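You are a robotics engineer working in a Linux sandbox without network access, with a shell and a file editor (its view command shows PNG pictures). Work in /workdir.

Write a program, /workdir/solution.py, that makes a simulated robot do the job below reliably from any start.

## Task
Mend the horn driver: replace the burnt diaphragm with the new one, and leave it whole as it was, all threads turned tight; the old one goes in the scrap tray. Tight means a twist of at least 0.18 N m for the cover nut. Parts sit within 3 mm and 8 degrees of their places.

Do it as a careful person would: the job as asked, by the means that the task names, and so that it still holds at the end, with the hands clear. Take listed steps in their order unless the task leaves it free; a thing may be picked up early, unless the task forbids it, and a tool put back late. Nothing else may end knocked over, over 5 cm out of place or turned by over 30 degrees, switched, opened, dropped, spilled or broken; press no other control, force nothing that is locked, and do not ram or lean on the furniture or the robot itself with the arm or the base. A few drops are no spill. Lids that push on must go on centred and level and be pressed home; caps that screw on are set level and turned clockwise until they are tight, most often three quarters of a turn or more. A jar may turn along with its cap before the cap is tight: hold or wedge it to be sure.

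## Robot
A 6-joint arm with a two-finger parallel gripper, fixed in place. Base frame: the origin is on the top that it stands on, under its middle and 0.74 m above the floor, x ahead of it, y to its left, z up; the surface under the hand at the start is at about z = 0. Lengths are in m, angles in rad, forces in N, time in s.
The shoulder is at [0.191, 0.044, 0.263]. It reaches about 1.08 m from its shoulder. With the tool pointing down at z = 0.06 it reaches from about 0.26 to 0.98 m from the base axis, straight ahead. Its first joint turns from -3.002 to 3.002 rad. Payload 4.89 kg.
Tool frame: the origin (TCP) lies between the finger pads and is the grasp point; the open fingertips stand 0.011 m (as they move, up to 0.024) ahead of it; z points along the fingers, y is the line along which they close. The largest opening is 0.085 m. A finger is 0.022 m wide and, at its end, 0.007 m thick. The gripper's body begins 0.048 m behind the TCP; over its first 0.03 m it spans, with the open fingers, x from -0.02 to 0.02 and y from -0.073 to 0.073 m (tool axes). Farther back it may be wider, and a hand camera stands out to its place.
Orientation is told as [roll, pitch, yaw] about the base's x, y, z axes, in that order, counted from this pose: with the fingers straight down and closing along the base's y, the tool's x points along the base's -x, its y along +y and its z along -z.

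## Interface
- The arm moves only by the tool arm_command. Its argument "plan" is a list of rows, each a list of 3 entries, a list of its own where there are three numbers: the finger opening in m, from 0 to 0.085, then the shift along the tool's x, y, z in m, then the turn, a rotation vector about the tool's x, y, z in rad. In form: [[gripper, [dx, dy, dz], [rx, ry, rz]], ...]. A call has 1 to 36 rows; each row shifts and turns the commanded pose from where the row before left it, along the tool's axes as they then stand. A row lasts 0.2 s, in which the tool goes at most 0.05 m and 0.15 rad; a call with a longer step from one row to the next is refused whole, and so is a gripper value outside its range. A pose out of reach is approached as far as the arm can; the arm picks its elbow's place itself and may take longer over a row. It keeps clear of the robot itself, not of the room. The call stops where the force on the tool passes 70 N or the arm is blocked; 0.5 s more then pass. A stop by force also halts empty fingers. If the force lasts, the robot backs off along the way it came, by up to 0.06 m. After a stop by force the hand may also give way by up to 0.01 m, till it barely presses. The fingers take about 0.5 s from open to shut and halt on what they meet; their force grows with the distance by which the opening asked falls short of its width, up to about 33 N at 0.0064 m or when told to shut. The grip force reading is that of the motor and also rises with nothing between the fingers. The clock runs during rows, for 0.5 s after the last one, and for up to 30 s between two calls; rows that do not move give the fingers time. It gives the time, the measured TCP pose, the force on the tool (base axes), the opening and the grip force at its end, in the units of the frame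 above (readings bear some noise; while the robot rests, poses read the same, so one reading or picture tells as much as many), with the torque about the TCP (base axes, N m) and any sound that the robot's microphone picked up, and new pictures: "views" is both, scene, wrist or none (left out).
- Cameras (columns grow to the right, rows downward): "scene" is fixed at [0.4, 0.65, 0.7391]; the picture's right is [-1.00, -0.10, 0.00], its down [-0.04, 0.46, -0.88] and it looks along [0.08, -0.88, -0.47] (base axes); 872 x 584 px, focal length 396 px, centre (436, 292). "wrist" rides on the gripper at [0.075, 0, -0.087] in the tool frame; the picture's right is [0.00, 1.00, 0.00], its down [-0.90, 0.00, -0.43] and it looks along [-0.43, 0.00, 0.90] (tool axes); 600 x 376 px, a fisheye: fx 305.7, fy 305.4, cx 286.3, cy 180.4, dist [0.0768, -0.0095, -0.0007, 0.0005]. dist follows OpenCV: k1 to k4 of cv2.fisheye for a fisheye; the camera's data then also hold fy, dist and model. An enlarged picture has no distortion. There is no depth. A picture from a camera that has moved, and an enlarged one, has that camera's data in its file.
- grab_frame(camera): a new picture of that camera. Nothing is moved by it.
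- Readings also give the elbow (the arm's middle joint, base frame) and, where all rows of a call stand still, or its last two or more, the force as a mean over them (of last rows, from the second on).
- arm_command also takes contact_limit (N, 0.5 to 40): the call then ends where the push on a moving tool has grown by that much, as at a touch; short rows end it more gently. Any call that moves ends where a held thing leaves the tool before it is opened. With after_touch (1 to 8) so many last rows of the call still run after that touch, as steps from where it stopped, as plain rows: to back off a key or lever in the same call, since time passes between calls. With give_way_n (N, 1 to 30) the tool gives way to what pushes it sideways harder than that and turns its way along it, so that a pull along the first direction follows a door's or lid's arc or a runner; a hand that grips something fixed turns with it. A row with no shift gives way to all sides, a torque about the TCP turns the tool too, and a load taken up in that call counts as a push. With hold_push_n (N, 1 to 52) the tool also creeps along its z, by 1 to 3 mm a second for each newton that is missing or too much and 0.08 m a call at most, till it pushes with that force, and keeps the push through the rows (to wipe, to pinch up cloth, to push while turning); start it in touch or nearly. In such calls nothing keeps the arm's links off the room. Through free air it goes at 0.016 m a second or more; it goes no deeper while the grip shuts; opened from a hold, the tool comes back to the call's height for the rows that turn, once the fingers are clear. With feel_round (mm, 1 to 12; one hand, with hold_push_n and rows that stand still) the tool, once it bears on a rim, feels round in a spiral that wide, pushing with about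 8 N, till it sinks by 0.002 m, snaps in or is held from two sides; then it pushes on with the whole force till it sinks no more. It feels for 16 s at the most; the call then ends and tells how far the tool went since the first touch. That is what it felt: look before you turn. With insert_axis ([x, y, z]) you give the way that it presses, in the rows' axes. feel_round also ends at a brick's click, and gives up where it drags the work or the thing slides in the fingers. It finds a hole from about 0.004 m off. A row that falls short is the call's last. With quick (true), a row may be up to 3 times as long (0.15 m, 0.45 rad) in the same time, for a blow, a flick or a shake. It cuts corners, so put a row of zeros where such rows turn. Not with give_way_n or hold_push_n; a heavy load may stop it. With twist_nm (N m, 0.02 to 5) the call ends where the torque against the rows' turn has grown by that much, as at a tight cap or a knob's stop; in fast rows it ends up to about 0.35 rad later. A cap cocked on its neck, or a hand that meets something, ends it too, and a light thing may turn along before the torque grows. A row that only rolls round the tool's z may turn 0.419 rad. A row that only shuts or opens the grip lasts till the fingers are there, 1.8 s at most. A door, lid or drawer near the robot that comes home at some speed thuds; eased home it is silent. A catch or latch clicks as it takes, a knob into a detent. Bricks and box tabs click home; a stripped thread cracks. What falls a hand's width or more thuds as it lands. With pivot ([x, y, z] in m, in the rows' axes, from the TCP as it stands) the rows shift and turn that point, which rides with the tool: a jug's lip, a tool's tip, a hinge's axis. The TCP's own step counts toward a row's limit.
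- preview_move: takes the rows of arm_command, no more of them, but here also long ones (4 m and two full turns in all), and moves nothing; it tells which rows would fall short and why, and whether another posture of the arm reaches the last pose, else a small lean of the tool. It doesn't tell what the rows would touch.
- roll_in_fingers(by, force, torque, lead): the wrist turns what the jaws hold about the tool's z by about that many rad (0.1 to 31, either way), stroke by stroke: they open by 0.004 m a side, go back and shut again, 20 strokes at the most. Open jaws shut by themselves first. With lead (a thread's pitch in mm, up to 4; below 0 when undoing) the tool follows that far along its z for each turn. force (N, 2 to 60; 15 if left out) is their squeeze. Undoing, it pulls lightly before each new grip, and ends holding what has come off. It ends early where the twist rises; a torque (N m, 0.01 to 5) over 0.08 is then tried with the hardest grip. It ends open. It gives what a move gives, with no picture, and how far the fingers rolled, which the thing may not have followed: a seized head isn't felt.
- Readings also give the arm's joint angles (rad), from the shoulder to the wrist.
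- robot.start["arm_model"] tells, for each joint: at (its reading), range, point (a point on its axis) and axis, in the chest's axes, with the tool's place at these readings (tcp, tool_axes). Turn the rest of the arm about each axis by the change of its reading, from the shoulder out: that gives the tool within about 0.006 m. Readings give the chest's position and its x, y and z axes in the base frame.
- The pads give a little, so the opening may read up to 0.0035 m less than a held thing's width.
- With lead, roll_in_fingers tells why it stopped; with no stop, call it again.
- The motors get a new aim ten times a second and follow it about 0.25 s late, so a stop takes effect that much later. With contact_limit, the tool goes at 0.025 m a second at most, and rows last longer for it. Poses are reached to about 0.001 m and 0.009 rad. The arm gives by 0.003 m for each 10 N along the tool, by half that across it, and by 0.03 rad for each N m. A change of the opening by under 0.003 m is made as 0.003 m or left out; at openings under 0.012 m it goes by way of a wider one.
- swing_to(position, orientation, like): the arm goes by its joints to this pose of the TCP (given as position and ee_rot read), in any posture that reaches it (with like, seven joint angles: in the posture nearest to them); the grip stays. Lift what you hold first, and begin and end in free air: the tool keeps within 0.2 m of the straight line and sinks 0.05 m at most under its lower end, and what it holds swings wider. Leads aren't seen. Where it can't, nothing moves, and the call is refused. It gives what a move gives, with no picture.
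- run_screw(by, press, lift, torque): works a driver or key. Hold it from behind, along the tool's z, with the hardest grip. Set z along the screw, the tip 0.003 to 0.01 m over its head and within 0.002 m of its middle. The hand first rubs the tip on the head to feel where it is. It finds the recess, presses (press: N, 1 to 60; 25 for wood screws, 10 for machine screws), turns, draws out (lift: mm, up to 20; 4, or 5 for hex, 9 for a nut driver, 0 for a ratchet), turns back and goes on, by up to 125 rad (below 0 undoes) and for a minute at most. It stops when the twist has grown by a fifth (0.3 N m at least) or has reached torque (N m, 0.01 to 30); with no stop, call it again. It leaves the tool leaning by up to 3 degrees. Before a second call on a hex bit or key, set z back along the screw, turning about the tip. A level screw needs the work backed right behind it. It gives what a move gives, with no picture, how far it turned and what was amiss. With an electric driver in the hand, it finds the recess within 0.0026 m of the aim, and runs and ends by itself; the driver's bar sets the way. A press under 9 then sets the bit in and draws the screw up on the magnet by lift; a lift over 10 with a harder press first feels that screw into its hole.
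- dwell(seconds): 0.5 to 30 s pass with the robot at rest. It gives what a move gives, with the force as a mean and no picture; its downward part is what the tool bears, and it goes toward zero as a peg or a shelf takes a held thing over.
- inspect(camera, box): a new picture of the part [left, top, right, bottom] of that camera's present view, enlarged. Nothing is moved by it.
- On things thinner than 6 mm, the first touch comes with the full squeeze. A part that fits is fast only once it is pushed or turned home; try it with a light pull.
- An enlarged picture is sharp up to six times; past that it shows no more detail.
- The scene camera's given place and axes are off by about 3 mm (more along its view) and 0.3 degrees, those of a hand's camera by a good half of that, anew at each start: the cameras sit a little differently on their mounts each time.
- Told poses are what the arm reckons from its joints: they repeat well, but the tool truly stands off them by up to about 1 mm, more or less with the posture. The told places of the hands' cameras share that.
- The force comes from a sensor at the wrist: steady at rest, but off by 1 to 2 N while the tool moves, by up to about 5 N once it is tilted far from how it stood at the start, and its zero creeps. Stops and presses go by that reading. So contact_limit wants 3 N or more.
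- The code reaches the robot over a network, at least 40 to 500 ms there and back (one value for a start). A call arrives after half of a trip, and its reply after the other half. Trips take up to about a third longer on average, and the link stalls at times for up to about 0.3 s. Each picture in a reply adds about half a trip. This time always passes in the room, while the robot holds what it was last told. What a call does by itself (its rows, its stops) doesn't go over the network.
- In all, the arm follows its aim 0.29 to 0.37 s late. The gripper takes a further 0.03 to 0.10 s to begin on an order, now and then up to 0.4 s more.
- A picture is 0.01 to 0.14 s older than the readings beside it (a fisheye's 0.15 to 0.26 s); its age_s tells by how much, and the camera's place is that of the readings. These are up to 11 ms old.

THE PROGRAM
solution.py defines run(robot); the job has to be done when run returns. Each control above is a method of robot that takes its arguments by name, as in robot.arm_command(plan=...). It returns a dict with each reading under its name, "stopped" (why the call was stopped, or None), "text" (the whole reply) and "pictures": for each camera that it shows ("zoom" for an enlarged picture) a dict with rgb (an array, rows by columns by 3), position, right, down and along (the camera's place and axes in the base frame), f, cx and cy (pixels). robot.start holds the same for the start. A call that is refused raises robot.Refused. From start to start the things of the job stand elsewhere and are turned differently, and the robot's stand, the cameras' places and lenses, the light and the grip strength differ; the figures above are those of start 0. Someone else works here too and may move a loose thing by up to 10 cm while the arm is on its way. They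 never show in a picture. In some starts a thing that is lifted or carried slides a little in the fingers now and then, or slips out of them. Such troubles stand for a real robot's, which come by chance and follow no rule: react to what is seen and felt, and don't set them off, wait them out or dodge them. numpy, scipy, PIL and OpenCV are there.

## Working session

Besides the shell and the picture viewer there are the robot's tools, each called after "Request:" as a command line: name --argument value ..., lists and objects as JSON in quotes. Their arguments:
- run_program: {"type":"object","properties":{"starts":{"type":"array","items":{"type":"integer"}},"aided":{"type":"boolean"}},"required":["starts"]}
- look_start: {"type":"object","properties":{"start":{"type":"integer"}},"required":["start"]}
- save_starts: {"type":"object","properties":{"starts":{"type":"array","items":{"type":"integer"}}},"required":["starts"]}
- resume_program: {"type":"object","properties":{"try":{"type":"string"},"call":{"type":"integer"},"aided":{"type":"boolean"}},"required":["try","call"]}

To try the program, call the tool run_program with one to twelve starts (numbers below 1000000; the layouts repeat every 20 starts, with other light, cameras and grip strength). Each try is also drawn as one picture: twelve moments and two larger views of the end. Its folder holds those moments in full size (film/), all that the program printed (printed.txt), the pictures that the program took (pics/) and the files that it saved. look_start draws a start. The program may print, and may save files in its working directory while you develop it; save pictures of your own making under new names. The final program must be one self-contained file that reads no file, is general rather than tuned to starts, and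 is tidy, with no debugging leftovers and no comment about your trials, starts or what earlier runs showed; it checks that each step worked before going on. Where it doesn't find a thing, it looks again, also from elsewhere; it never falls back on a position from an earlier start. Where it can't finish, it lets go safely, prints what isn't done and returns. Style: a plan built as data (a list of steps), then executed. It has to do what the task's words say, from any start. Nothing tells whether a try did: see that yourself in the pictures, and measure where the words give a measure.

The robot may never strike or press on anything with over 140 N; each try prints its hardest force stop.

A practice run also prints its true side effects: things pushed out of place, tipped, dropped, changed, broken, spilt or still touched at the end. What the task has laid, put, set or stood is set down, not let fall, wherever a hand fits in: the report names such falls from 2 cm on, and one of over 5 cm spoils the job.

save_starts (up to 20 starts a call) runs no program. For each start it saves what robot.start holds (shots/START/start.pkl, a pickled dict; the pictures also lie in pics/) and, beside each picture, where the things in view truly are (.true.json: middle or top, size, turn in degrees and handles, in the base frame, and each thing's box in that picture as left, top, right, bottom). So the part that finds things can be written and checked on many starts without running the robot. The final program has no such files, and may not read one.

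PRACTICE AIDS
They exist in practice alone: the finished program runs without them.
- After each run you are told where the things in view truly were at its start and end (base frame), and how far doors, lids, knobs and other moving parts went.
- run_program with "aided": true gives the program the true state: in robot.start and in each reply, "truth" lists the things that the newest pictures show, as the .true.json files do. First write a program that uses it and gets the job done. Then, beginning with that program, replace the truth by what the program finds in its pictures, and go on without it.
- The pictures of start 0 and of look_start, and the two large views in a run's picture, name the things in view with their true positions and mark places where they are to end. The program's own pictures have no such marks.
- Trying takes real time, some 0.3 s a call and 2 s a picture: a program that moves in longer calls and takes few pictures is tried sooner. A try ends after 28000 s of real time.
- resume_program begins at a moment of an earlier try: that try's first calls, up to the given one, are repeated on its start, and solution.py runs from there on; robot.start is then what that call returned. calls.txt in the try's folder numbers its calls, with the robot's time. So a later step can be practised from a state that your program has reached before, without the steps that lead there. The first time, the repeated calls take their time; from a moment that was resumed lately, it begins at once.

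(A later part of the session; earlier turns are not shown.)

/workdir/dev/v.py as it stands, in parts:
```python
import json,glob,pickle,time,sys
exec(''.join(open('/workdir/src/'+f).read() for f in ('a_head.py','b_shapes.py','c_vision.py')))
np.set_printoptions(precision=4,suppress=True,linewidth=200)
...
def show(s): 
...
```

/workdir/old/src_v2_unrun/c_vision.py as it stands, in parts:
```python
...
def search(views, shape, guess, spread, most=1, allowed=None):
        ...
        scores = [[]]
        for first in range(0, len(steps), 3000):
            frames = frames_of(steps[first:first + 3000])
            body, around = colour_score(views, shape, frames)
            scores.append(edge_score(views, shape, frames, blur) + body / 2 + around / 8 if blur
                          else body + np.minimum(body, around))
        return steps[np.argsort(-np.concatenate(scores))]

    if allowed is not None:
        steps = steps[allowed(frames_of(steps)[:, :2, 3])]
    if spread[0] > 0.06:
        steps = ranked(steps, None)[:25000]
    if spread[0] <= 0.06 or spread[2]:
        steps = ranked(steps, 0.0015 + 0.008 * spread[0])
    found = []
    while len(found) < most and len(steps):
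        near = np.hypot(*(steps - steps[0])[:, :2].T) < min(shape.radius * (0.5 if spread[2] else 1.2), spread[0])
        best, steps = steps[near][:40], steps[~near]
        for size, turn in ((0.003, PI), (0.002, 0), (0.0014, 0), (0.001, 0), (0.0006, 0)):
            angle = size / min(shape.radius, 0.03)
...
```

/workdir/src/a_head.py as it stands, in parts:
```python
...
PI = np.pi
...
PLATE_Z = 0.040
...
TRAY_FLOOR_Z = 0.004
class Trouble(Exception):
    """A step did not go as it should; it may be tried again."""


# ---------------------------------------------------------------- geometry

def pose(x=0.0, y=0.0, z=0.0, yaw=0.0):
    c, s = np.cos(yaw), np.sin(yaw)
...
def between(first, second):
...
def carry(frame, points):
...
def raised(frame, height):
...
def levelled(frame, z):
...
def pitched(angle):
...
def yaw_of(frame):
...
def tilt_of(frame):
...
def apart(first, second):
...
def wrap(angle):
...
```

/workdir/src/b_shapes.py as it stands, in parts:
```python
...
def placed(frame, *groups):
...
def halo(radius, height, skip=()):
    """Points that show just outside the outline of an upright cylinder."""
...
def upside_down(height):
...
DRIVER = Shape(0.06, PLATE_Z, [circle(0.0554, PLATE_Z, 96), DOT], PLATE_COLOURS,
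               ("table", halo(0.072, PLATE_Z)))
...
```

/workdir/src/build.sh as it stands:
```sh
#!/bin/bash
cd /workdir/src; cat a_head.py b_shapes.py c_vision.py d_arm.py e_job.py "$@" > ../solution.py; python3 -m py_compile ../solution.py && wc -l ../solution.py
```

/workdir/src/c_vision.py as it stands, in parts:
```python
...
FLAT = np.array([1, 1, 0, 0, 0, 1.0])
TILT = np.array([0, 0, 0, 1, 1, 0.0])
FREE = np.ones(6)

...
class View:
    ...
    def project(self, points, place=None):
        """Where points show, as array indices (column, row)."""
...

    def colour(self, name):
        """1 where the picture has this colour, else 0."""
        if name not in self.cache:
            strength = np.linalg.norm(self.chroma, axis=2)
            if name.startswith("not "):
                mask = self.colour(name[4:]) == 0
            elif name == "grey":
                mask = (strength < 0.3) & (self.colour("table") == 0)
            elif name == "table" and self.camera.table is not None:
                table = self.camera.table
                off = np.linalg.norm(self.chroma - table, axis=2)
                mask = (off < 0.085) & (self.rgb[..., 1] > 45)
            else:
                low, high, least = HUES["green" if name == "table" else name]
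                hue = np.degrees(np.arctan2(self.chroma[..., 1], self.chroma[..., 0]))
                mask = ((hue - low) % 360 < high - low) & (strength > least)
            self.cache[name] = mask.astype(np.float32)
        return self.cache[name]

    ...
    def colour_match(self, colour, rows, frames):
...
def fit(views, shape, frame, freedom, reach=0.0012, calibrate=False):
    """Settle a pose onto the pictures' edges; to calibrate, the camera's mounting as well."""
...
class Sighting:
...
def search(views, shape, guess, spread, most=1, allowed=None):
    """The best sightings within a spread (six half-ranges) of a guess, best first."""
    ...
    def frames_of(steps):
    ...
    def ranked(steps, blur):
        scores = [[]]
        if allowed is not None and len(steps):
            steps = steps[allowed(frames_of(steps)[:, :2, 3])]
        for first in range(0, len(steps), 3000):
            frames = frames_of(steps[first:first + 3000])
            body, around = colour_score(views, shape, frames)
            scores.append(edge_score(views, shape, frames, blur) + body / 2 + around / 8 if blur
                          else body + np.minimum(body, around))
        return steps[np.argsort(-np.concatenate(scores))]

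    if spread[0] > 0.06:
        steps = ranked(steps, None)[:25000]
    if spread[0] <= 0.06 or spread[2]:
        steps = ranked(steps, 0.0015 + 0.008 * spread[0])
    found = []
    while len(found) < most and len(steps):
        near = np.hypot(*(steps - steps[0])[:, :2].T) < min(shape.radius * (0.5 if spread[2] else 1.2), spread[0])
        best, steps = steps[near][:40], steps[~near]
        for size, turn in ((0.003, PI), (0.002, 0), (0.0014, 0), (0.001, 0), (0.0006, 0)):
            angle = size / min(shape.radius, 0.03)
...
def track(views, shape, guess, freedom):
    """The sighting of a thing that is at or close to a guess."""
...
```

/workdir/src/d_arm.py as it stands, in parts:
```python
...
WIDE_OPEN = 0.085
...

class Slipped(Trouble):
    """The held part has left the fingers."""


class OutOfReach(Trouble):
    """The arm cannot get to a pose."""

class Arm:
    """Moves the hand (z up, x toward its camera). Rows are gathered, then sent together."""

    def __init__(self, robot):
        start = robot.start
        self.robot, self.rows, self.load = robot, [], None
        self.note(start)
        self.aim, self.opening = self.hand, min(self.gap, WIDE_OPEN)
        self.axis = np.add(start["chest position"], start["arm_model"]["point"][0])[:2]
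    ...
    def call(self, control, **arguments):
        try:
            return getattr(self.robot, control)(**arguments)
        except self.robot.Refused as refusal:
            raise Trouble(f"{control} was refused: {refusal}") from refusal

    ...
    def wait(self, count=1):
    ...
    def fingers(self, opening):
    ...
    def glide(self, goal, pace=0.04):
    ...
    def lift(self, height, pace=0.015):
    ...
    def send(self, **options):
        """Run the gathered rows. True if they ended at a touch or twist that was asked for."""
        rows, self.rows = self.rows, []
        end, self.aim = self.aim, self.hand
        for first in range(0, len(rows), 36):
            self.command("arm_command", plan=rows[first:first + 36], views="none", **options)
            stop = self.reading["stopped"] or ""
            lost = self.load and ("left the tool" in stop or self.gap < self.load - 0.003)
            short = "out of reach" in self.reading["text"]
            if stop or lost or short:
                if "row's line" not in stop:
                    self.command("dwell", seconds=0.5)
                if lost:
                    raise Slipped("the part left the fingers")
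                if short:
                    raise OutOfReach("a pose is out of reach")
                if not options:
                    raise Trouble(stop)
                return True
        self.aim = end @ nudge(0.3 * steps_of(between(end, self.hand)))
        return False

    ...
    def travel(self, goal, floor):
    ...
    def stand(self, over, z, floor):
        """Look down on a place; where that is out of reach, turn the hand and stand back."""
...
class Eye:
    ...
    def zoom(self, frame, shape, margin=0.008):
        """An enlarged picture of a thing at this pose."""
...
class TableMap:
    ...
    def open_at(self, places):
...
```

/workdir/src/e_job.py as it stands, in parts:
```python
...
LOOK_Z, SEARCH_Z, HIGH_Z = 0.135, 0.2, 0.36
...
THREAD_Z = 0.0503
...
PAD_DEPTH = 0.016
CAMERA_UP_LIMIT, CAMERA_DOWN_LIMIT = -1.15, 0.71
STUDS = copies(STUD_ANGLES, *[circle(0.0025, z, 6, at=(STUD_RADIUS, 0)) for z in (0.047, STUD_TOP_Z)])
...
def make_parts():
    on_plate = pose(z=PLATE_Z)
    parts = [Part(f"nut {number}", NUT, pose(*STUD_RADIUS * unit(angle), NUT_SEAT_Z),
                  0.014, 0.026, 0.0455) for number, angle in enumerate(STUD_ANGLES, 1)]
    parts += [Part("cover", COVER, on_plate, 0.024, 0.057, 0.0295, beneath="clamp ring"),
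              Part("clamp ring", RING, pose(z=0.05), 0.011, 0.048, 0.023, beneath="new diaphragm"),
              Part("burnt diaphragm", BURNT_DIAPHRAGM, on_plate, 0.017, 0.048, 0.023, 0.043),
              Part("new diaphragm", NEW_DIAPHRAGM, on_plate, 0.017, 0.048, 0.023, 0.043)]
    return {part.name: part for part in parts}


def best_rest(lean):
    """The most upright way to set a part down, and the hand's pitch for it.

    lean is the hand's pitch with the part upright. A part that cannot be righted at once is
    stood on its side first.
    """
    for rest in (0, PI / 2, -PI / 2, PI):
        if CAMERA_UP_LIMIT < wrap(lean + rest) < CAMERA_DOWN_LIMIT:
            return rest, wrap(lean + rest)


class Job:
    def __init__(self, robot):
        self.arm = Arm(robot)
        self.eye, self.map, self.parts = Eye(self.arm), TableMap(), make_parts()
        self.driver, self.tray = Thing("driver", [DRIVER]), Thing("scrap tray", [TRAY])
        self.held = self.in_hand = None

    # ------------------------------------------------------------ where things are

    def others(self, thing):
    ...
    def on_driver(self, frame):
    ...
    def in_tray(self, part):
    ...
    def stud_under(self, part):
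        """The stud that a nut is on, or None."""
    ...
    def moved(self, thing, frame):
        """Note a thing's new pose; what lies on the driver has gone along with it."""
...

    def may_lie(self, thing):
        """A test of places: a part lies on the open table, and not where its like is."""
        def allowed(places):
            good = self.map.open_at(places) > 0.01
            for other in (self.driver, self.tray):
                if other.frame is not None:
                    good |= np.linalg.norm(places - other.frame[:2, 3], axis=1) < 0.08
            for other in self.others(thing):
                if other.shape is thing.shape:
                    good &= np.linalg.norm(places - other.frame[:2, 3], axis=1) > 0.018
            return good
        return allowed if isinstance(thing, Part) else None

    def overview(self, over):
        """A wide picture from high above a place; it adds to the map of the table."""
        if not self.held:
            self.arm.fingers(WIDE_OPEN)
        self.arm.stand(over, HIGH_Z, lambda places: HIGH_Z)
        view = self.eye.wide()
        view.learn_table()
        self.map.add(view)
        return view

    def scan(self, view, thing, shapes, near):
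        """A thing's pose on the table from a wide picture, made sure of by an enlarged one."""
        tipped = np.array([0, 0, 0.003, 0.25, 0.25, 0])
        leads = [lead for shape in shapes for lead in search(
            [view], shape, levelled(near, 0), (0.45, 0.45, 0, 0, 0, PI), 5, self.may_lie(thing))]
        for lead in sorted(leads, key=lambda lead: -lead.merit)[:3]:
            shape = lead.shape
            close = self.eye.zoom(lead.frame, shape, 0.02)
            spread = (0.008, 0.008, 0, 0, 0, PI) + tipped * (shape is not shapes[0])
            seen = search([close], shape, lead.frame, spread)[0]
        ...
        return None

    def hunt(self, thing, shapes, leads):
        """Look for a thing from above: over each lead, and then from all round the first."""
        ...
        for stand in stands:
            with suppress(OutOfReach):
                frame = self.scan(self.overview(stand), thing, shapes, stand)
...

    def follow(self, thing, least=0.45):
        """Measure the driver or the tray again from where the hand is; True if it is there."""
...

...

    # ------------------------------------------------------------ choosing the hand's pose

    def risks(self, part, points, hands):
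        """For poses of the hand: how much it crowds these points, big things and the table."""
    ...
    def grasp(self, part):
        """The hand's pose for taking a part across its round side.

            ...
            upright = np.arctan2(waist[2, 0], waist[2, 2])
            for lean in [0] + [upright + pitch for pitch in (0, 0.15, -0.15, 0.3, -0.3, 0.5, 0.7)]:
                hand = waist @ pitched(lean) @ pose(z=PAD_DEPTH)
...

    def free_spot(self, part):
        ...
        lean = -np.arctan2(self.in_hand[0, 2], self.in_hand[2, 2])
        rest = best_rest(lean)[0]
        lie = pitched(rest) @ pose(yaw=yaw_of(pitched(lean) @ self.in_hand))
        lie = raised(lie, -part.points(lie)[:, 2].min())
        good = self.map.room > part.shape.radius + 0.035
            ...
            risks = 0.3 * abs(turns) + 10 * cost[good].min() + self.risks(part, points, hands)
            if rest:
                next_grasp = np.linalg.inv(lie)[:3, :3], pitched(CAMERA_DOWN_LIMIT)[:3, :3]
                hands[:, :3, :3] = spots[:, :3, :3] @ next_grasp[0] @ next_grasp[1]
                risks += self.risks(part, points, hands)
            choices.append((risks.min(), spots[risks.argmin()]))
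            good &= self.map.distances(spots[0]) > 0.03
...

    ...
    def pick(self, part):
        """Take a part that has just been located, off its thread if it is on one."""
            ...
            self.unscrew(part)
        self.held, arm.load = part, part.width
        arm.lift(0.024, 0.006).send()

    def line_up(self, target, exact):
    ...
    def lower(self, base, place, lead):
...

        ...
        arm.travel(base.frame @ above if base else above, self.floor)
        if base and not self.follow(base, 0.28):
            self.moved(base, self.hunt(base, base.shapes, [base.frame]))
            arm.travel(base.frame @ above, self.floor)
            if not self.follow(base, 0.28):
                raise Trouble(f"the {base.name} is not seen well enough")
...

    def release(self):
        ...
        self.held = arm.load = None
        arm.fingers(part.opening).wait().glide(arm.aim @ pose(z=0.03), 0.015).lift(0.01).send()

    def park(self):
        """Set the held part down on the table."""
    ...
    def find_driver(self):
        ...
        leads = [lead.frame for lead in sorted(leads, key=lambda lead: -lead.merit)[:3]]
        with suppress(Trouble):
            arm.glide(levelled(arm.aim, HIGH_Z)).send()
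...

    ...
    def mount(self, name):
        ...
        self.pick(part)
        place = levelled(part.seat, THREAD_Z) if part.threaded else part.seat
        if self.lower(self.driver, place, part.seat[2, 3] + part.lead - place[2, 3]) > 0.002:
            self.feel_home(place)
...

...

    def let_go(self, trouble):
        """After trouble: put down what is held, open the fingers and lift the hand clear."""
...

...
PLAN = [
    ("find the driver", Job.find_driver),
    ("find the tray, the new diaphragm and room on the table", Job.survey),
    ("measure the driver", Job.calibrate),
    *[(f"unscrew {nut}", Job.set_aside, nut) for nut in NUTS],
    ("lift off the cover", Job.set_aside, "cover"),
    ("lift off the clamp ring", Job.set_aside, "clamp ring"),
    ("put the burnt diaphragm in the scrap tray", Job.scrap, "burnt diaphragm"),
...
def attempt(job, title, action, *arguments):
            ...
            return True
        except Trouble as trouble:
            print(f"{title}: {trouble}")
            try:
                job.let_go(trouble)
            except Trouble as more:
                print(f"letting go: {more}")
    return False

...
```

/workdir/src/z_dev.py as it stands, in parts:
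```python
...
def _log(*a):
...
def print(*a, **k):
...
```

```bash
cd /workdir; cat > dev/ed.py <<'E'
def sub(path, old, new):
    s = open(path).read(); assert s.count(old) == 1, (path, old, s.count(old)); open(path, "w").write(s.replace(old, new))
def cut(path, start, end, new):
    s = open(path).read(); assert s.count(start) == 1, (path, start, s.count(start)); i = s.index(start); j = s.index(end, i + 1)
    open(path, "w").write(s[:i] + new + s[j:])
A, B, C, D, J = ("/workdir/src/" + n for n in ("a_head.py", "b_shapes.py", "c_vision.py", "d_arm.py", "e_job.py"))
E
python3 - <<'E'
import sys; sys.path.insert(0, "dev")
from ed import *
# exceptions
cut(D, "class Slipped(Trouble):", "class Arm:", "")
sub(A, '''    """A step did not go as it should; it may be tried again."""
''', '''    """A step did not go as it should; it may be tried again."""


class Slipped(Exception):
    """The held part has left the fingers."""
''')
sub(D, """                if lost:
                    raise Slipped("the part left the fingers")
                if short:
                    raise OutOfReach("a pose is out of reach")
                if not options:
                    raise Trouble(stop)
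""", """                if lost:
                    self.load = None
                    raise Slipped("the part left the fingers")
                if short or not options:
                    raise Trouble(stop or "a pose is out of reach")
""")
sub(D, "raise OutOfReach(", "raise Trouble(")
sub(J, "suppress(OutOfReach)", "suppress(Trouble)")
# vision
sub(C, """TILT = np.array([0, 0, 0, 1, 1, 0.0])
""", """SHIFT = np.array([1, 1, 0, 0, 0, 0.0])
HEIGHT = np.array([0, 0, 1, 0, 0, 0.0])
""")
sub(C, """    def colour(self, name):
""", """    def blot(self, points):
        \"\"\"Take the colour out of the picture where these points show.\"\"\"
        cv2.fillConvexPoly(self.chroma, cv2.convexHull(np.int32(self.project(points))), (0, 0))
        self.cache = {}

    def colour(self, name):
""")
sub(C, """        if allowed is not None and len(steps):
            steps = steps[allowed(frames_of(steps)[:, :2, 3])]
""", "")
sub(C, """    if spread[0] > 0.06:
""", """    if allowed is not None:
        steps = steps[allowed(frames_of(steps)[:, :2, 3])]
    if spread[0] > 0.06:
""")
# job
cut(J, "def best_rest(lean):", "class Job:", '''def best_rest(lean):
    """The least tilt at which a held part can be set down, and the hand's pitch for that.

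    lean is the pitch that the hand would have with the part upright.
    """
    pitch = np.clip(wrap(lean), CAMERA_UP_LIMIT, CAMERA_DOWN_LIMIT)
    return wrap(pitch - lean), pitch


''')
sub(J, "CAMERA_UP_LIMIT, CAMERA_DOWN_LIMIT = -1.15, 0.71", "CAMERA_UP_LIMIT, CAMERA_DOWN_LIMIT = -1.22, 0.87")
sub(J, "(0, 0.15, -0.15, 0.3, -0.3, 0.5, 0.7)]", "(0, 0.15, -0.15, 0.3, -0.3, 0.5, 0.7, 0.87)]")
cut(J, "    def may_lie(self, thing):", "    def overview(", '''    def may_lie(self, places):
        """Whether a part may lie at these places: on the open table, the driver or the tray."""
        good = self.map.open_at(places) > 0.01
        for thing in (self.driver, self.tray):
            if thing.frame is not None:
                good |= np.linalg.norm(places - thing.frame[:2, 3], axis=1) < 0.08
        return good

    def without_likes(self, view, thing):
        """A picture in which known parts that look just like this thing cannot be taken for it."""
        for other in self.others(thing):
            if other.shape is thing.shape:
                view.blot(carry(other.frame, halo(other.shape.radius + 0.003, other.shape.height)[:, :3]))
        return view

''')
sub(J, """        leads = [lead for shape in shapes for lead in search(
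            [view], shape, levelled(near, 0), (0.45, 0.45, 0, 0, 0, PI), 5, self.may_lie(thing))]
""", """        view, allowed = self.without_likes(view, thing), self.may_lie if isinstance(thing, Part) else None
        leads = [lead for shape in shapes for lead in search(
            [view], shape, levelled(near, 0), (0.45, 0.45, 0, 0, 0, PI), 5, allowed)]
""")
cut(J, "    def follow(self, thing", "    # ------------------------------------------------------------ choosing", '''    def follow(self, thing):
        """Measure the driver or the tray again from where the hand is; True if it is there.

        A held part hides some of it; where its red mark is hidden, its turn is left as it was.
        """
        shape, view = thing.shape, self.eye.zoom(thing.frame, thing.shape)
        seen = track([view], shape, thing.frame, FLAT)
        if view.colour_match(*shape.body[-1], seen.frame[None])[0] < 0.8:
            seen = track([view], shape, thing.frame, SHIFT)
        there = seen.edges > (0.28 if self.held else 0.45)
        if there:
            self.moved(thing, seen.frame)
        return there

    def visit(self, thing):
        """Look at the driver or the tray from close by; where it isn't, search for it."""
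        for _ in range(3):
            self.arm.stand(pose(*thing.frame[:2, 3], 0, yaw_of(self.driver.frame)), LOOK_Z, self.floor)
            if self.follow(thing):
                return
            self.moved(thing, self.hunt(thing, thing.shapes, [thing.frame]))
        raise Trouble(f"the {thing.name} is not seen well enough")

    def adopt(self, part, seen, views):
        """Take a sighting as a part's pose, made exact by what the part rests on.

        Of the turns that look alike, the one nearest to its last is kept.
        """
        frame, turns = seen.frame @ seen.shape.rest, part.shape.turns
        back = yaw_of(between(frame, part.frame))
        part.frame = frame @ pose(yaw=back - wrap(back * turns) / max(turns, 1))
        part.lost, stud, z = False, self.stud_under(part), frame[2, 3]
        if stud is not None:
            part.frame = fit(views, part.shape, levelled(stud, z), HEIGHT)
        elif tilt_of(part.frame) < 0.045:
            levels = [part.seat[2, 3], PLATE_Z] if self.on_driver(part.frame) else [
                TRAY_FLOOR_Z if self.in_tray(part) else 0.0]
            for level in levels:
                if abs(level - z) < (0.0012 if level > 0.01 else 0.0025):
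                    part.frame = fit(views, part.shape, levelled(part.frame, level), FLAT)

    def measure(self, part):
        """Measure an upright part from close by; True if it is about where it was."""
        self.arm.fingers(max(part.opening, 0.05))
        if self.on_driver(part.frame):
            self.visit(self.driver)
        else:
            self.arm.travel(self.grasp(part) @ pose(z=0.06), self.floor)
        view = self.eye.zoom(part.frame, part.shape)
        seen = track([view], part.shape, part.frame, FREE)
        if seen.sure:
            self.adopt(part, seen, [view])
        return seen.sure

    def rummage(self, part, near):
        """Look from two sides for a part that may lie any way up; True if it is found."""
        views = []
        for turn in (0, np.copysign(PI / 2, self.arm.roll)):
            over = pose(*near[:2, 3], 0, yaw_of(self.arm.aim) + turn)
            self.arm.fingers(WIDE_OPEN).stand(over, SEARCH_Z, self.floor)
            if not views and apart(over, self.driver.frame) < 0.12:
                self.follow(self.driver)
            views.append(self.without_likes(self.eye.zoom(over, DRIVER, 0.075), part))
        found = [seen for shape in part.shapes for seen in search(
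            views, shape, raised(over, 0.033), (0.105, 0.105, 0.036, 0.9, 0.9, PI), 4,
            self.may_lie) if seen.sure]
        if found:
            self.adopt(part, max(found, key=lambda seen: seen.merit), views)
        return bool(found)

    def locate(self, part):
        """Look at a part; where it isn't, search round that place, on the driver, and afar."""
        if not part.lost and tilt_of(part.frame) < 0.1 and self.measure(part):
            return
        for _ in range(4):
            part.lost, last = True, part.frame
            if self.rummage(part, last):
                if apart(part.frame, last) < 0.04:
                    return
            elif not self.rummage(part, self.driver.frame):
                found = self.hunt(part, part.shapes, [levelled(last, 0)])
                part.frame = pose(*found[:2, 3], 0, yaw_of(last))
        raise Trouble(f"the {part.name} is not seen well enough")

''')
sub(J, """            if rest:
                next_grasp = np.linalg.inv(lie)[:3, :3], pitched(CAMERA_DOWN_LIMIT)[:3, :3]
                hands[:, :3, :3] = spots[:, :3, :3] @ next_grasp[0] @ next_grasp[1]
                risks += self.risks(part, points, hands)
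""", "")
sub(J, """        rest = best_rest(lean)[0]
        lie = pitched(rest) @ pose(yaw=yaw_of(pitched(lean) @ self.in_hand))
""", """        lie = pitched(best_rest(lean)[0]) @ pose(yaw=yaw_of(pitched(lean) @ self.in_hand))
""")
sub(J, """        self.held, arm.load = part, part.width
        arm.lift(0.024, 0.006).send()
""", """        self.held, arm.load, gripped = part, part.width, arm.aim
        if arm.lift(0.006, 0.002).lift(0.018, 0.005).send(contact_limit=10):
            self.held = arm.load = None
            arm.glide(gripped, 0.005).send()
            raise Trouble(f"the {part.name} does not come away")
""")
sub(J, """        if base and not self.follow(base, 0.28):""", """        if base and not self.follow(base):""")
sub(J, """            if not self.follow(base, 0.28):""", """            if not self.follow(base):""")
sub(J, "arm.fingers(part.opening).wait().glide(arm.aim @ pose(z=0.03), 0.015).lift(0.01).send()",
       "arm.fingers(part.opening).wait().glide(arm.aim @ pose(z=0.05), 0.015).lift(0.01).send()")
sub(J, """        place = levelled(part.seat, THREAD_Z) if part.threaded else part.seat
""", """        place = part.seat
        if part.threaded:
            place = pose(*place[:2, 3], THREAD_Z, yaw_of(self.in_hand))
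""")
cut(J, "    def let_go(self, trouble):", "NUTS = ", '''    def let_go(self):
        """After trouble: put down what is held, open the fingers and lift the hand clear."""
        arm, part = self.arm, self.held
        if arm.load:
            with suppress(Trouble, Slipped):
                arm.lift(0.025, 0.01).send()
                return self.park()
        if arm.load:
            with suppress(Trouble, Slipped):
                arm.lift(-arm.aim[2, 3], 0.003).send(contact_limit=4)
                return self.release()
        if part:
            part.frame, part.lost = levelled(arm.hand @ self.in_hand, 0), True
            self.held = arm.load = None
        else:
            arm.fingers(max(arm.opening, arm.gap + 0.008)).wait()
        arm.glide(arm.aim @ pose(z=0.03), 0.015).lift(0.01).send()


''')
sub(J, """        except Trouble as trouble:
            print(f"{title}: {trouble}")
            try:
                job.let_go(trouble)
            except Trouble as more:
                print(f"letting go: {more}")
""", """        except (Trouble, Slipped) as trouble:
            print(f"{title}: {trouble}")
            with suppress(Trouble):
                job.let_go()
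""")
E
cat > src/h_flip.py <<'E'
def _flip(job, name):
    part = job.parts[name]
    job.locate(part)
    real = part.frame
    part.frame = real @ upside_down(part.shape.height)
    gz = part.grip_z
    part.grip_z = PAD_DEPTH + part.shape.height - (gz - PAD_DEPTH)
    edges = part.shape.edges
    part.shape.edges = placed(upside_down(part.shape.height), edges)
    try:
        _log("INJECT flip", name)
        job.pick(part); job.park()
    finally:
        part.grip_z, part.shape.edges = gz, edges
    part.lost = True
def DEV_HOOK(spy):
    i = [t[0] for t in PLAN].index("lift off the clamp ring")
    extra = []
    for name in ("new diaphragm", "cover", "nut 1", "new diaphragm", "cover"):
        extra += [("flip " + name, _flip, name), ("right " + name, Job.set_aside, name)]
    PLAN[i:-1] = extra
E
src/build.sh z_dev.py h_flip.py
```

```text
1481 ../solution.py
```

Request:
run_program --starts '[47,42,45,59]' --aided true

```text
start 47: the program ran to its end; ended at 813 s after 995 calls; force stops 0; side effects: none; picture: runs/019_start47/film.png
truly, at the start (base frame, m): new diaphragm middle [0.182, -0.768, 0.009], turned -65.0 degrees; driver cover middle [0.2, -0.55, 0.052], turned -90.0 degrees; cover nut middle [0.232, -0.55, 0.06], turned -90.0 degrees; cover nut middle [0.169, -0.514, 0.06], turned -90.0 degrees; cover nut middle [0.169, -0.586, 0.06], turned -90.0 degrees; scrap top [0.222, -0.304, 0.004], turned -88.0 degrees; driver leaflet middle [0.529, -0.527, 0.133], turned -84.0 degrees; scrap tray middle [0.222, -0.304, 0.015], turned -88.0 degrees; driver magnet middle [0.19, -0.55, 0.028], turned -90.0 degrees
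truly, at the end (base frame, m): new diaphragm middle [0.32, -0.477, 0.009], turned -2.0 degrees; clamp ring middle [0.19, -0.55, 0.055], turned -90.0 degrees; driver cover middle [-0.002, -0.487, 0.012], turned 66.0 degrees; cover nut middle [0.27, -0.659, 0.016], turned 109.0 degrees; cover nut middle [0.129, -0.431, 0.016], turned 105.0 degrees; cover nut middle [0.129, -0.67, 0.016], turned 107.0 degrees; burnt diaphragm middle [0.19, -0.55, 0.049], turned -90.0 degrees; scrap top [0.222, -0.304, 0.004], turned -88.0 degrees; driver magnet middle [0.19, -0.55, 0.028], turned -90.0 degrees; scrap tray middle [0.222, -0.304, 0.015], turned -88.0 degrees
right cover: there is no room for the cover
right cover: there is no room for the cover
right cover: there is no room for the cover
right cover: there is no room for the cover
right cover: there is no room for the cover
right cover: no place to look from is in reach
Not done: right cover; flip nut 1; right nut 1; flip new diaphragm; right new diaphragm; flip cover; right cover.

start 42: the program ran to its end; ended at 2185 s after 840 calls; force stops 0; side effects: none; picture: runs/019_start42/film.png
truly, at the start (base frame, m): new diaphragm middle [0.559, -0.481, 0.009], turned -5.0 degrees; driver cover middle [0.46, -0.389, 0.052], turned 135.0 degrees; cover nut middle [0.437, -0.412, 0.06], turned 135.0 degrees; cover nut middle [0.507, -0.393, 0.06], turned 135.0 degrees; cover nut middle [0.456, -0.341, 0.06], turned 135.0 degrees; scrap top [0.656, -0.672, 0.004], turned 175.0 degrees; driver magnet middle [0.467, -0.382, 0.028], turned 135.0 degrees
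truly, at the end (base frame, m): new diaphragm middle [0.503, -0.52, 0.009], turned 98.0 degrees; clamp ring middle [0.466, -0.382, 0.055], turned 135.0 degrees; driver cover middle [0.424, -0.196, 0.025], turned -74.0 degrees; cover nut middle [0.339, -0.339, 0.016], turned -26.0 degrees; cover nut middle [0.589, -0.33, 0.016], turned 5.0 degrees; cover nut middle [0.519, -0.26, 0.016], turned 4.0 degrees; burnt diaphragm middle [0.466, -0.382, 0.049], turned 135.0 degrees; scrap top [0.656, -0.672, 0.004], turned 175.0 degrees; stock carton middle [-0.184, -0.297, 0.07], turned 140.0 degrees
flip new diaphragm: the new diaphragm is not between the fingers
right cover: the cover does not lie flat on the table
right cover: the cover was not found
right cover: the cover was not found
right cover: the cover was not found
right cover: the cover was not found
right cover: the cover was not found
Not done: right cover; flip nut 1; right nut 1; flip new diaphragm; right new diaphragm; flip cover; right cover.

start 45: the program ran to its end; ended at 2607 s after 1471 calls; force stops 0; side effects: none; picture: runs/019_start45/film.png
truly, at the start (base frame, m): new diaphragm middle [0.519, -0.372, 0.009], turned -63.0 degrees; driver cover middle [0.6, -0.25, 0.052], turned -180.0 degrees; cover nut middle [0.6, -0.282, 0.06], turned -180.0 degrees; cover nut middle [0.636, -0.219, 0.06], turned -180.0 degrees; cover nut middle [0.564, -0.219, 0.06], turned -180.0 degrees; scrap top [0.921, -0.203, 0.004], turned 166.0 degrees
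truly, at the end (base frame, m): new diaphragm middle [0.633, -0.052, 0.009], turned -116.0 degrees; clamp ring middle [0.6, -0.24, 0.055], turned -180.0 degrees; driver cover middle [0.423, -0.214, 0.025], turned -42.0 degrees; cover nut middle [0.74, -0.249, 0.016], turned 51.0 degrees; cover nut middle [0.72, -0.179, 0.016], turned 18.0 degrees; cover nut middle [0.57, -0.109, 0.016], turned 53.0 degrees; burnt diaphragm middle [0.6, -0.24, 0.049], turned -180.0 degrees; scrap top [0.921, -0.203, 0.004], turned 166.0 degrees
flip new diaphragm: the new diaphragm is not between the fingers
right cover: the cover is not seen well enough
right cover: the cover is not seen well enough
right cover: the cover was not found
right cover: the cover was not found
right cover: no place to look from is in reach
right cover: no place to look from is in reach
Not done: right cover; flip nut 1; right nut 1; flip new diaphragm; right new diaphragm; flip cover; right cover.

start 59: the program ran to its end; ended at 1743 s after 1053 calls; force stops 0; side effects: none; picture: runs/019_start59/film.png
truly, at the start (base frame, m): new diaphragm middle [0.129, -0.314, 0.009], turned -108.0 degrees; driver cover middle [0.25, -0.45, 0.052], turned -90.0 degrees; cover nut middle [0.282, -0.45, 0.06], turned -90.0 degrees; cover nut middle [0.219, -0.414, 0.06], turned -90.0 degrees; cover nut middle [0.219, -0.486, 0.06], turned -90.0 degrees; scrap top [0.263, -0.225, 0.004], turned -118.0 degrees; scrap tray middle [0.263, -0.225, 0.015], turned -118.0 degrees; driver leaflet middle [0.497, -0.485, 0.133], turned -99.0 degrees; parts bin middle [0.61, 0.11, 0.063], turned -86.0 degrees; driver magnet middle [0.24, -0.45, 0.028], turned -90.0 degrees
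truly, at the end (base frame, m): new diaphragm middle [0.012, -0.501, 0.024], turned 41.0 degrees; clamp ring middle [0.24, -0.45, 0.055], turned -90.0 degrees; driver cover middle [0.122, -0.656, 0.012], turned -91.0 degrees; cover nut middle [0.2, -0.581, 0.016], turned 108.0 degrees; cover nut middle [0.101, -0.451, 0.016], turned 110.0 degrees; cover nut middle [0.138, -0.542, 0.016], turned 109.0 degrees; burnt diaphragm middle [0.24, -0.45, 0.049], turned -90.0 degrees; scrap top [0.263, -0.225, 0.004], turned -118.0 degrees; scrap tray middle [0.263, -0.225, 0.015], turned -118.0 degrees; driver magnet middle [0.24, -0.45, 0.028], turned -90.0 degrees; driver leaflet middle [0.497, -0.485, 0.133], turned -99.0 degrees
right new diaphragm: the new diaphragm was not found
right new diaphragm: the new diaphragm was not found
right new diaphragm: the new diaphragm was not found
right new diaphragm: the new diaphragm was not found
right new diaphragm: the new diaphragm was not found
right new diaphragm: the new diaphragm was not found
Not done: right new diaphragm; flip cover; right cover; flip nut 1; right nut 1; flip new diaphragm; right new diaphragm; flip cover; right cover.
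```

```bash
cd /workdir; cat > dev/brief.py <<'E'
import sys, re
def brief(path, start, n):
    L = open(path).read().split("\n")
    i = next(k for k, l in enumerate(L) if start in l)
    out, prev = [], 0
    for l in L[i:]:
        if "preview" in l: prev += 1; continue
        if re.match(r"\s+\d+ (inspect|grab_frame)", l) or l.startswith(("LOCATE", "MEASURE", "GRASP", "LINE_UP")): continue
        m = re.match(r"\s+(\d+) (arm_|dwel|roll|swin) \d+ (\{.*?\})? ?t \S+ (\[.*?\]) (\[.*?\]) F (\[.*?\]) Tz \S+ gap (\S+) q6 \S+ (.*)", l)
        if m:
            if not (m[3] or m[8].strip()) or m[2] == "dwel": continue
            l = "  %s %s %s F%s g%s %s" % (m[1], m[4], m[5], m[6], m[7], m[8][:45])
        l = l.replace("       ", " ").replace("driver cover", "cov").replace("new diaphragm", "new").replace("cover nut", "nut")
        if prev: out.append("  (%d previews failed)" % prev); prev = 0
        out.append(l[:150])
        if len(out) >= n: break
    print("\n".join(out))
brief(sys.argv[1], sys.argv[2], int(sys.argv[3]))
E
for s in 47 59; do echo "#### $s"; python3 dev/brief.py runs/019_start$s/log.txt "===== flip new" 75; done
```

```text
#### 47
===== flip new 344.8
   -> (0.1827 -0.7696 0.0230 yaw -155.4 tilt 0.0)
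 track new (0.1825 -0.7686 0.0003 yaw -155.9 tilt 0.1) e0.95 b0.95 a1.00 TRUE [0.182, -0.768] foot 0.0 yaw -155.0 tilt 0
   -> True (0.1826 -0.7686 0.0000 yaw -155.9 tilt 0.0)
INJECT flip new
PICK new
   -> (0.1714 -0.7736 0.0234 yaw -155.9 tilt 49.8)
  142 [0.1715, -0.7742, 0.0232] [0.004, -0.871, 0.421] F[-0.1, 0.7, 0.2] g0.058 
  144 [0.1713, -0.7736, 0.0478] [0.004, -0.871, 0.421] F[0.0, 0.9, -0.6] g0.0477 
FREE_SPOT new
  (4 previews failed)
   -> (0.0700 -0.7700 0.0168 yaw -5.8 tilt 60.2)
LOWER   0.025
  151 [0.0806, -0.7714, 0.0254] [-0.013, 1.22, -0.113] F[-0.4, -2.4, 1.3] g0.0477 stopped in row 14: the force on the tool chan
   rest height 0.0003
RELEASE
===== right new 373.3
RUMMAGE new 
   TRUTH MOVED new [ 0.182 -0.768  0.009] [ 0.087 -0.771  0.009]
 search new (0.0875 -0.7721 0.0081 yaw -0.0 tilt 0.6) e0.73 b0.50 a1.00 TRUE [0.087, -0.771] foot 0.0 yaw -180.0 tilt 180
 search new (0.0875 -0.7720 0.0181 yaw -0.1 tilt 179.2) e0.95 b1.00 a1.00 TRUE [0.087, -0.771] foot 0.0 yaw -180.0 tilt 180
   -> True (0.0875 -0.7720 0.0181 yaw -0.1 tilt 179.2)
PICK new
   -> (0.0998 -0.7719 0.0284 yaw -0.9 tilt 49.9)
  163 [0.1005, -0.7723, 0.0288] [0.014, -0.873, 3.131] F[0.2, -1.8, 1.0] g0.058 
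  165 [0.1003, -0.7718, 0.0521] [0.014, -0.873, 3.133] F[-0.9, -1.8, 0.0] g0.0477 
FREE_SPOT new
  (46 previews failed)
   -> (0.3200 -0.4800 0.0206 yaw -90.1 tilt 59.5)
LOWER   0.025
  215 [0.3206, -0.4956, 0.027] [0.002, 1.218, -1.576] F[0.6, -3.2, 0.3] g0.0477 stopped in row 14: the force on the tool chan
   rest height 0.0003
RELEASE
RUMMAGE new 
   TRUTH MOVED new [ 0.087 -0.771  0.009] [ 0.32  -0.477  0.009]
 search new (0.3201 -0.4778 -0.0001 yaw -92.0 tilt 0.1) e0.93 b0.97 a1.00 TRUE [0.32, -0.477] foot 0.0 yaw -92.0 tilt 0
 search new (0.3200 -0.4776 0.0101 yaw 147.9 tilt 178.9) e0.84 b0.93 a1.00 TRUE [0.32, -0.477] foot 0.0 yaw -92.0 tilt 0
   -> True (0.3201 -0.4777 0.0000 yaw -92.0 tilt 0.0)
===== flip cover 436.2
   -> (0.0294 -0.6205 0.0295 yaw 179.5 tilt 0.0)
 track cov (0.0292 -0.6204 -0.0004 yaw 179.5 tilt 0.1) e0.84 b1.00 a1.00 TRUE [0.039, -0.62] foot 0.0 yaw -180.0 tilt 0
   -> True (0.0291 -0.6204 0.0000 yaw 179.5 tilt 0.0)
INJECT flip cover
PICK cover
  (2 previews failed)
   -> (0.0351 -0.6310 0.0238 yaw -60.5 tilt 49.8)
  234 [0.0345, -0.6311, 0.0235] [-0.002, -0.871, 2.084] F[0.5, -3.2, -0.1] g0.0673 
  236 [0.0354, -0.6309, 0.048] [-0.001, -0.869, 2.086] F[0.2, -3.0, -0.9] g0.0568 
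FREE_SPOT cover
  (2 previews failed)
   -> (0.0100 -0.5600 0.0305 yaw 15.5 tilt 60.2)
LOWER   0.025
  242 [0.01, -0.5665, 0.0456] [0.0, 1.211, -1.583] F[0.0, -2.7, -0.6] g0.0568 stopped in row 13: the force on the tool chan
   rest height 0.0043
RELEASE
===== right cover 488.8
RUMMAGE cover 
  (6 previews failed)
 search cov (0.0064 -0.5369 0.0094 yaw -113.8 tilt 29.4) e0.40 b0.92 a1.00 TRUE [-0.004, -0.542] foot 0.0 yaw -171.0 tilt 180
 search cov (0.0064 -0.5404 0.0234 yaw -111.1 tilt 179.6) e0.87 b1.00 a0.98 TRUE [-0.004, -0.542] foot 0.0 yaw -171.0 tilt 180
   -> True (0.0064 -0.5404 0.0234 yaw 8.9 tilt 179.6)
PICK cover
   -> (0.0128 -0.5484 0.0233 yaw -51.0 tilt 40.1)
  258 [0.0126, -0.5479, 0.0234] [-0.004, -0.698, 2.255] F[0.5, -2.7, 0.2] g0.0673 
  260 [0.0126, -0.5477, 0.0469] [-0.004, -0.698, 2.255] F[0.3, -2.9, -0.9] g0.0568 
FREE_SPOT cover
   -> (0.0100 -0.5500 0.0291 yaw -159.8 tilt 70.5)
LOWER   0.025
  264 [0.0101, -0.5539, 0.042] [-0.01, 1.227, -1.423] F[-0.1, -3.7, 1.5] g0.0568 stopped in row 13: the force on the tool chan
   rest height 0.0037
RELEASE
RUMMAGE cover 
  (6 previews failed)
 search cov (-0.0077 -0.4782 -0.0026 yaw -90.9 tilt 38.9) e0.45 b0.89 a0.97 TRUE [0.009, -0.489] foot 0.0 yaw -21.0 tilt 180
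 search cov (0.0001 -0.4857 0.0233 yaw -81.7 tilt 179.4) e0.87 b0.98 a1.00 TRUE [0.009, -0.489] foot 0.0 yaw -21.0 tilt 180
#### 59
===== flip new 392.8
   -> (0.1308 -0.3149 0.0230 yaw 161.8 tilt 0.0)
 track new (0.1291 -0.3139 0.0010 yaw 161.9 tilt 0.1) e0.92 b0.95 a1.00 TRUE [0.129, -0.314] foot 0.0 yaw -198.0 tilt 0
   -> True (0.1294 -0.3141 0.0000 yaw 161.9 tilt 0.0)
INJECT flip new
PICK new
  (1 previews failed)
   -> (0.1367 -0.3165 0.0251 yaw -18.1 tilt 28.6)
  145 [0.1365, -0.3167, 0.0256] [-0.007, -0.501, 2.829] F[-1.0, 0.0, -0.7] g0.058 
  147 [0.1368, -0.3166, 0.049] [0.0, -0.494, 2.826] F[-0.9, 0.7, -0.4] g0.048 
FREE_SPOT new
   -> (0.0200 -0.5100 0.0227 yaw 132.6 tilt 81.7)
LOWER   0.025
  151 [0.0262, -0.5171, 0.0299] [-0.012, 1.206, -0.855] F[-2.1, 2.5, 2.9] g0.048 stopped in row 15: the force on the tool chan
   rest height 0.0007
RELEASE
===== right new 438.7
RUMMAGE new 
  (6 previews failed)
   TRUTH MOVED new [ 0.129 -0.314  0.009] [ 0.012 -0.501  0.024]
 search new (0.0112 -0.4989 0.0208 yaw -89.1 tilt 50.7) e0.34 b0.38 a1.00 TRUE [0.012, -0.501] foot -0.001 yaw -49.0 tilt 90
 search new (-0.1165 -0.5182 0.0257 yaw 82.2 tilt 131.6) e0.58 b0.37 a0.71 TRUE [0.012, -0.501] foot -0.001 yaw -49.0 tilt 90
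   -> False (0.0200 -0.5106 0.0234 yaw 134.2 tilt 82.5)
RUMMAGE new 
 track driver magnet (0.2401 -0.4493 0.0000 yaw -179.8 tilt 0.0) e0.99 b1.00 a0.90 TRUE [0.24, -0.45] foot 0.0 yaw -180.0 tilt 0
 search new (0.2388 -0.4522 0.0442 yaw -61.1 tilt 14.0) e0.55 b0.00 a0.09 TRUE [0.012, -0.501] foot -0.001 yaw -49.0 tilt 90
 search new (0.2431 -0.4425 0.0401 yaw -162.7 tilt 146.1) e0.40 b0.74 a0.46 TRUE [0.012, -0.501] foot -0.001 yaw -49.0 tilt 90
   -> False (0.0200 -0.5106 0.0234 yaw 134.2 tilt 82.5)
HUNT new  
 search new (0.1151 -0.6615 0.0000 yaw -10.9 tilt 0.0) e0.54 b0.50 a0.44 TRUE [0.012, -0.501] foot -0.001 yaw -49.0 tilt 90
 search new (0.1131 -0.6578 0.0180 yaw -3.5 tilt 180.0) e0.72 b1.00 a0.51 TRUE [0.012, -0.501] foot -0.001 yaw -49.0 tilt 90
 search new (0.1118 -0.6606 0.0166 yaw -8.2 tilt 164.8) e0.33 b1.00 a0.42 TRUE [0.012, -0.501] foot -0.001 yaw -49.0 tilt 90
 search new (0.1156 -0.6651 0.0000 yaw 80.3 tilt 0.0) e0.30 b0.50 a0.43 TRUE [0.012, -0.501] foot -0.001 yaw -49.0 tilt 90
 search new (0.2006 -0.4485 0.0268 yaw -0.2 tilt 168.0) e0.23 b0.93 a0.19 TRUE [0.012, -0.501] foot -0.001 yaw -49.0 tilt 90
 search new (0.2118 -0.4604 0.0000 yaw 95.4 tilt 0.0) e0.27 b0.91 a0.31 TRUE [0.012, -0.501] foot -0.001 yaw -49.0 tilt 90
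 search new (0.2045 -0.4396 0.0180 yaw -151.1 tilt 180.0) e0.28 b0.98 a0.38 TRUE [0.012, -0.501] foot -0.001 yaw -49.0 tilt 90
 search new (0.2055 -0.4448 0.0071 yaw 115.9 tilt 164.7) e0.22 b0.94 a0.40 TRUE [0.012, -0.501] foot -0.001 yaw -49.0 tilt 90
 search new (0.2076 -0.4605 0.0000 yaw 85.1 tilt 0.0) e0.23 b0.93 a0.37 TRUE [0.012, -0.501] foot -0.001 yaw -49.0 tilt 90
 search new (0.2585 -0.4292 0.0149 yaw -104.0 tilt 164.8) e0.29 b0.38 a0.58 TRUE [0.012, -0.501] foot -0.001 yaw -49.0 tilt 90
  (11 previews failed)
 search new (0.1123 -0.6544 0.0000 yaw -10.6 tilt 0.0) e0.42 b0.50 a0.37 TRUE [0.012, -0.501] foot -0.001 yaw -49.0 tilt 90
 search new (0.1128 -0.6566 0.0180 yaw -10.6 tilt 180.0) e0.58 b0.72 a0.36 TRUE [0.012, -0.501] foot -0.001 yaw -49.0 tilt 90
 search new (0.1178 -0.6569 0.0207 yaw 111.4 tilt 164.2) e0.28 b1.00 a0.46 TRUE [0.012, -0.501] foot -0.001 yaw -49.0 tilt 90
 search new (-0.1553 -0.6640 0.0172 yaw 96.8 tilt 159.7) e0.12 b0.92 a0.26 TRUE [0.012, -0.501] foot -0.001 yaw -49.0 tilt 90
 search new (0.1148 -0.6634 0.0000 yaw 110.1 tilt 0.0) e0.28 b0.50 a0.33 TRUE [0.012, -0.501] foot -0.001 yaw -49.0 tilt 90
  (5 previews failed)
 search new (0.2186 -0.4472 0.0000 yaw 108.5 tilt 0.0) e0.29 b0.95 a0.16 TRUE [0.012, -0.501] foot -0.001 yaw -49.0 tilt 90
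 search new (0.1132 -0.6534 0.0180 yaw -12.7 tilt 180.0) e0.65 b1.00 a0.43 TRUE [0.012, -0.501] foot -0.001 yaw -49.0 tilt 90
 search new (0.1098 -0.6512 0.0257 yaw -117.9 tilt 159.6) e0.28 b1.00 a0.46 TRUE [0.012, -0.501] foot -0.001 yaw -49.0 tilt 90
 search new (0.2037 -0.4396 0.0184 yaw 101.3 tilt 164.5) e0.23 b0.91 a0.42 TRUE [0.012, -0.501] foot -0.001 yaw -49.0 tilt 90
 search new (0.2181 -0.4474 0.0000 yaw 107.2 tilt 0.0) e0.30 b0.66 a0.27 TRUE [0.012, -0.501] foot -0.001 yaw -49.0 tilt 90
 search new (0.1131 -0.6478 0.0000 yaw 118.8 tilt 0.0) e0.43 b0.50 a0.37 TRUE [0.012, -0.501] foot -0.001 yaw -49.0 tilt 90
 search new (0.1123 -0.6549 0.0180 yaw -14.8 tilt 180.0) e0.62 b1.00 a0.31 TRUE [0.012, -0.501] foot -0.001 yaw -49.0 tilt 90
 search new (0.1083 -0.6532 0.0233 yaw 19.1 tilt 164.4) e0.27 b1.00 a0.46 TRUE [0.012, -0.501] foot -0.001 yaw -49.0 tilt 90
 search new (0.2467 -0.4770 0.0215 yaw -30.9 tilt 161.7) e0.27 b1.00 a0.12 TRUE [0.012, -0.501] foot -0.001 yaw -49.0 tilt 90
 search new (0.2492 -0.4733 0.0167 yaw -136.0 tilt 164.8) e0.25 b0.95 a0.21 TRUE [0.012, -0.501] foot -0.001 yaw -49.0 tilt 90
 search new (0.1048 -0.6546 0.0000 yaw 3.1 tilt 0.0) e0.48 b0.50 a0.45 TRUE [0.012, -0.501] foot -0.001 yaw -49.0 tilt 90
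 search new (0.1124 -0.6570 0.0180 yaw -114.6 tilt 180.0) e0.69 b1.00 a0.34 TRUE [0.012, -0.501] foot -0.001 yaw -49.0 tilt 90
 search new (0.1150 -0.6598 0.0221 yaw -62.9 tilt 156.1) e0.32 b1.00 a0.41 TRUE [0.012, -0.501] foot -0.001 yaw -49.0 tilt 90
 search new (0.1054 -0.6543 0.0000 yaw -55.6 tilt 0.0) e0.24 b0.50 a0.40 TRUE [0.012, -0.501] foot -0.001 yaw -49.0 tilt 90
 search new (0.2459 -0.4884 0.0166 yaw 4.6 tilt 165.7) e0.17 b0.98 a0.43 TRUE [0.012, -0.501] foot -0.001 yaw -49.0 tilt 90
 search new (0.1127 -0.6593 0.0000 yaw 8.3 tilt 0.0) e0.51 b0.50 a0.29 TRUE [0.012, -0.501] foot -0.001 yaw -49.0 tilt 90
 search new (0.1123 -0.6605 0.0180 yaw 2.8 tilt 180.0) e0.71 b1.00 a0.48 TRUE [0.012, -0.501] foot -0.001 yaw -49.0 tilt 90
 search new (0.1161 -0.6613 0.0192 yaw 139.5 tilt 169.3) e0.36 b1.00 a0.29 TRUE [0.012, -0.501] foot -0.001 yaw -49.0 tilt 90
 search new (0.2312 -0.4139 0.0139 yaw 11.5 tilt 163.8) e0.22 b0.94 a0.42 TRUE [0.012, -0.501] foot -0.001 yaw -49.0 tilt 90
 search new (0.2314 -0.4136 0.0143 yaw 9.9 tilt 162.9) e0.22 b0.94 a0.42 TRUE [0.012, -0.501] foot -0.001 yaw -49.0 tilt 90
  (10 previews failed)
 search new (0.1160 -0.6680 0.0000 yaw 127.3 tilt 0.0) e0.53 b0.47 a0.33 TRUE [0.012, -0.501] foot -0.001 yaw -49.0 tilt 90
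 search new (0.1120 -0.6626 0.0180 yaw -98.1 tilt 180.0) e0.66 b0.96 a0.50 TRUE [0.012, -0.501] foot -0.001 yaw -49.0 tilt 90
 search new (0.1144 -0.6665 0.0143 yaw 141.7 tilt 170.8) e0.38 b1.00 a0.40 TRUE [0.012, -0.501] foot -0.001 yaw -49.0 tilt 90
 search new (0.2359 -0.4098 0.0185 yaw 8.1 tilt 167.2) e0.24 b0.98 a0.33 TRUE [0.012, -0.501] foot -0.001 yaw -49.0 tilt 90
 search new (0.1137 -0.6701 0.0000 yaw 119.4 tilt 0.0) e0.35 b0.50 a0.43 TRUE [0.012, -0.501] foot -0.001 yaw -49.0 tilt 90
  (31 previews failed)
 search new (0.3576 -0.9989 0.0000 yaw 129.3 tilt 0.0) e0.20 b0.44 a0.62 TRUE [0.012, -0.501] foot -0.001 yaw -49.0 tilt 90
 search new (-0.0511 -1.0974 0.0180 yaw -151.9 tilt 180.0) e0.23 b0.86 a0.62 TRUE [0.012, -0.501] foot -0.001 yaw -49.0 tilt 90
```

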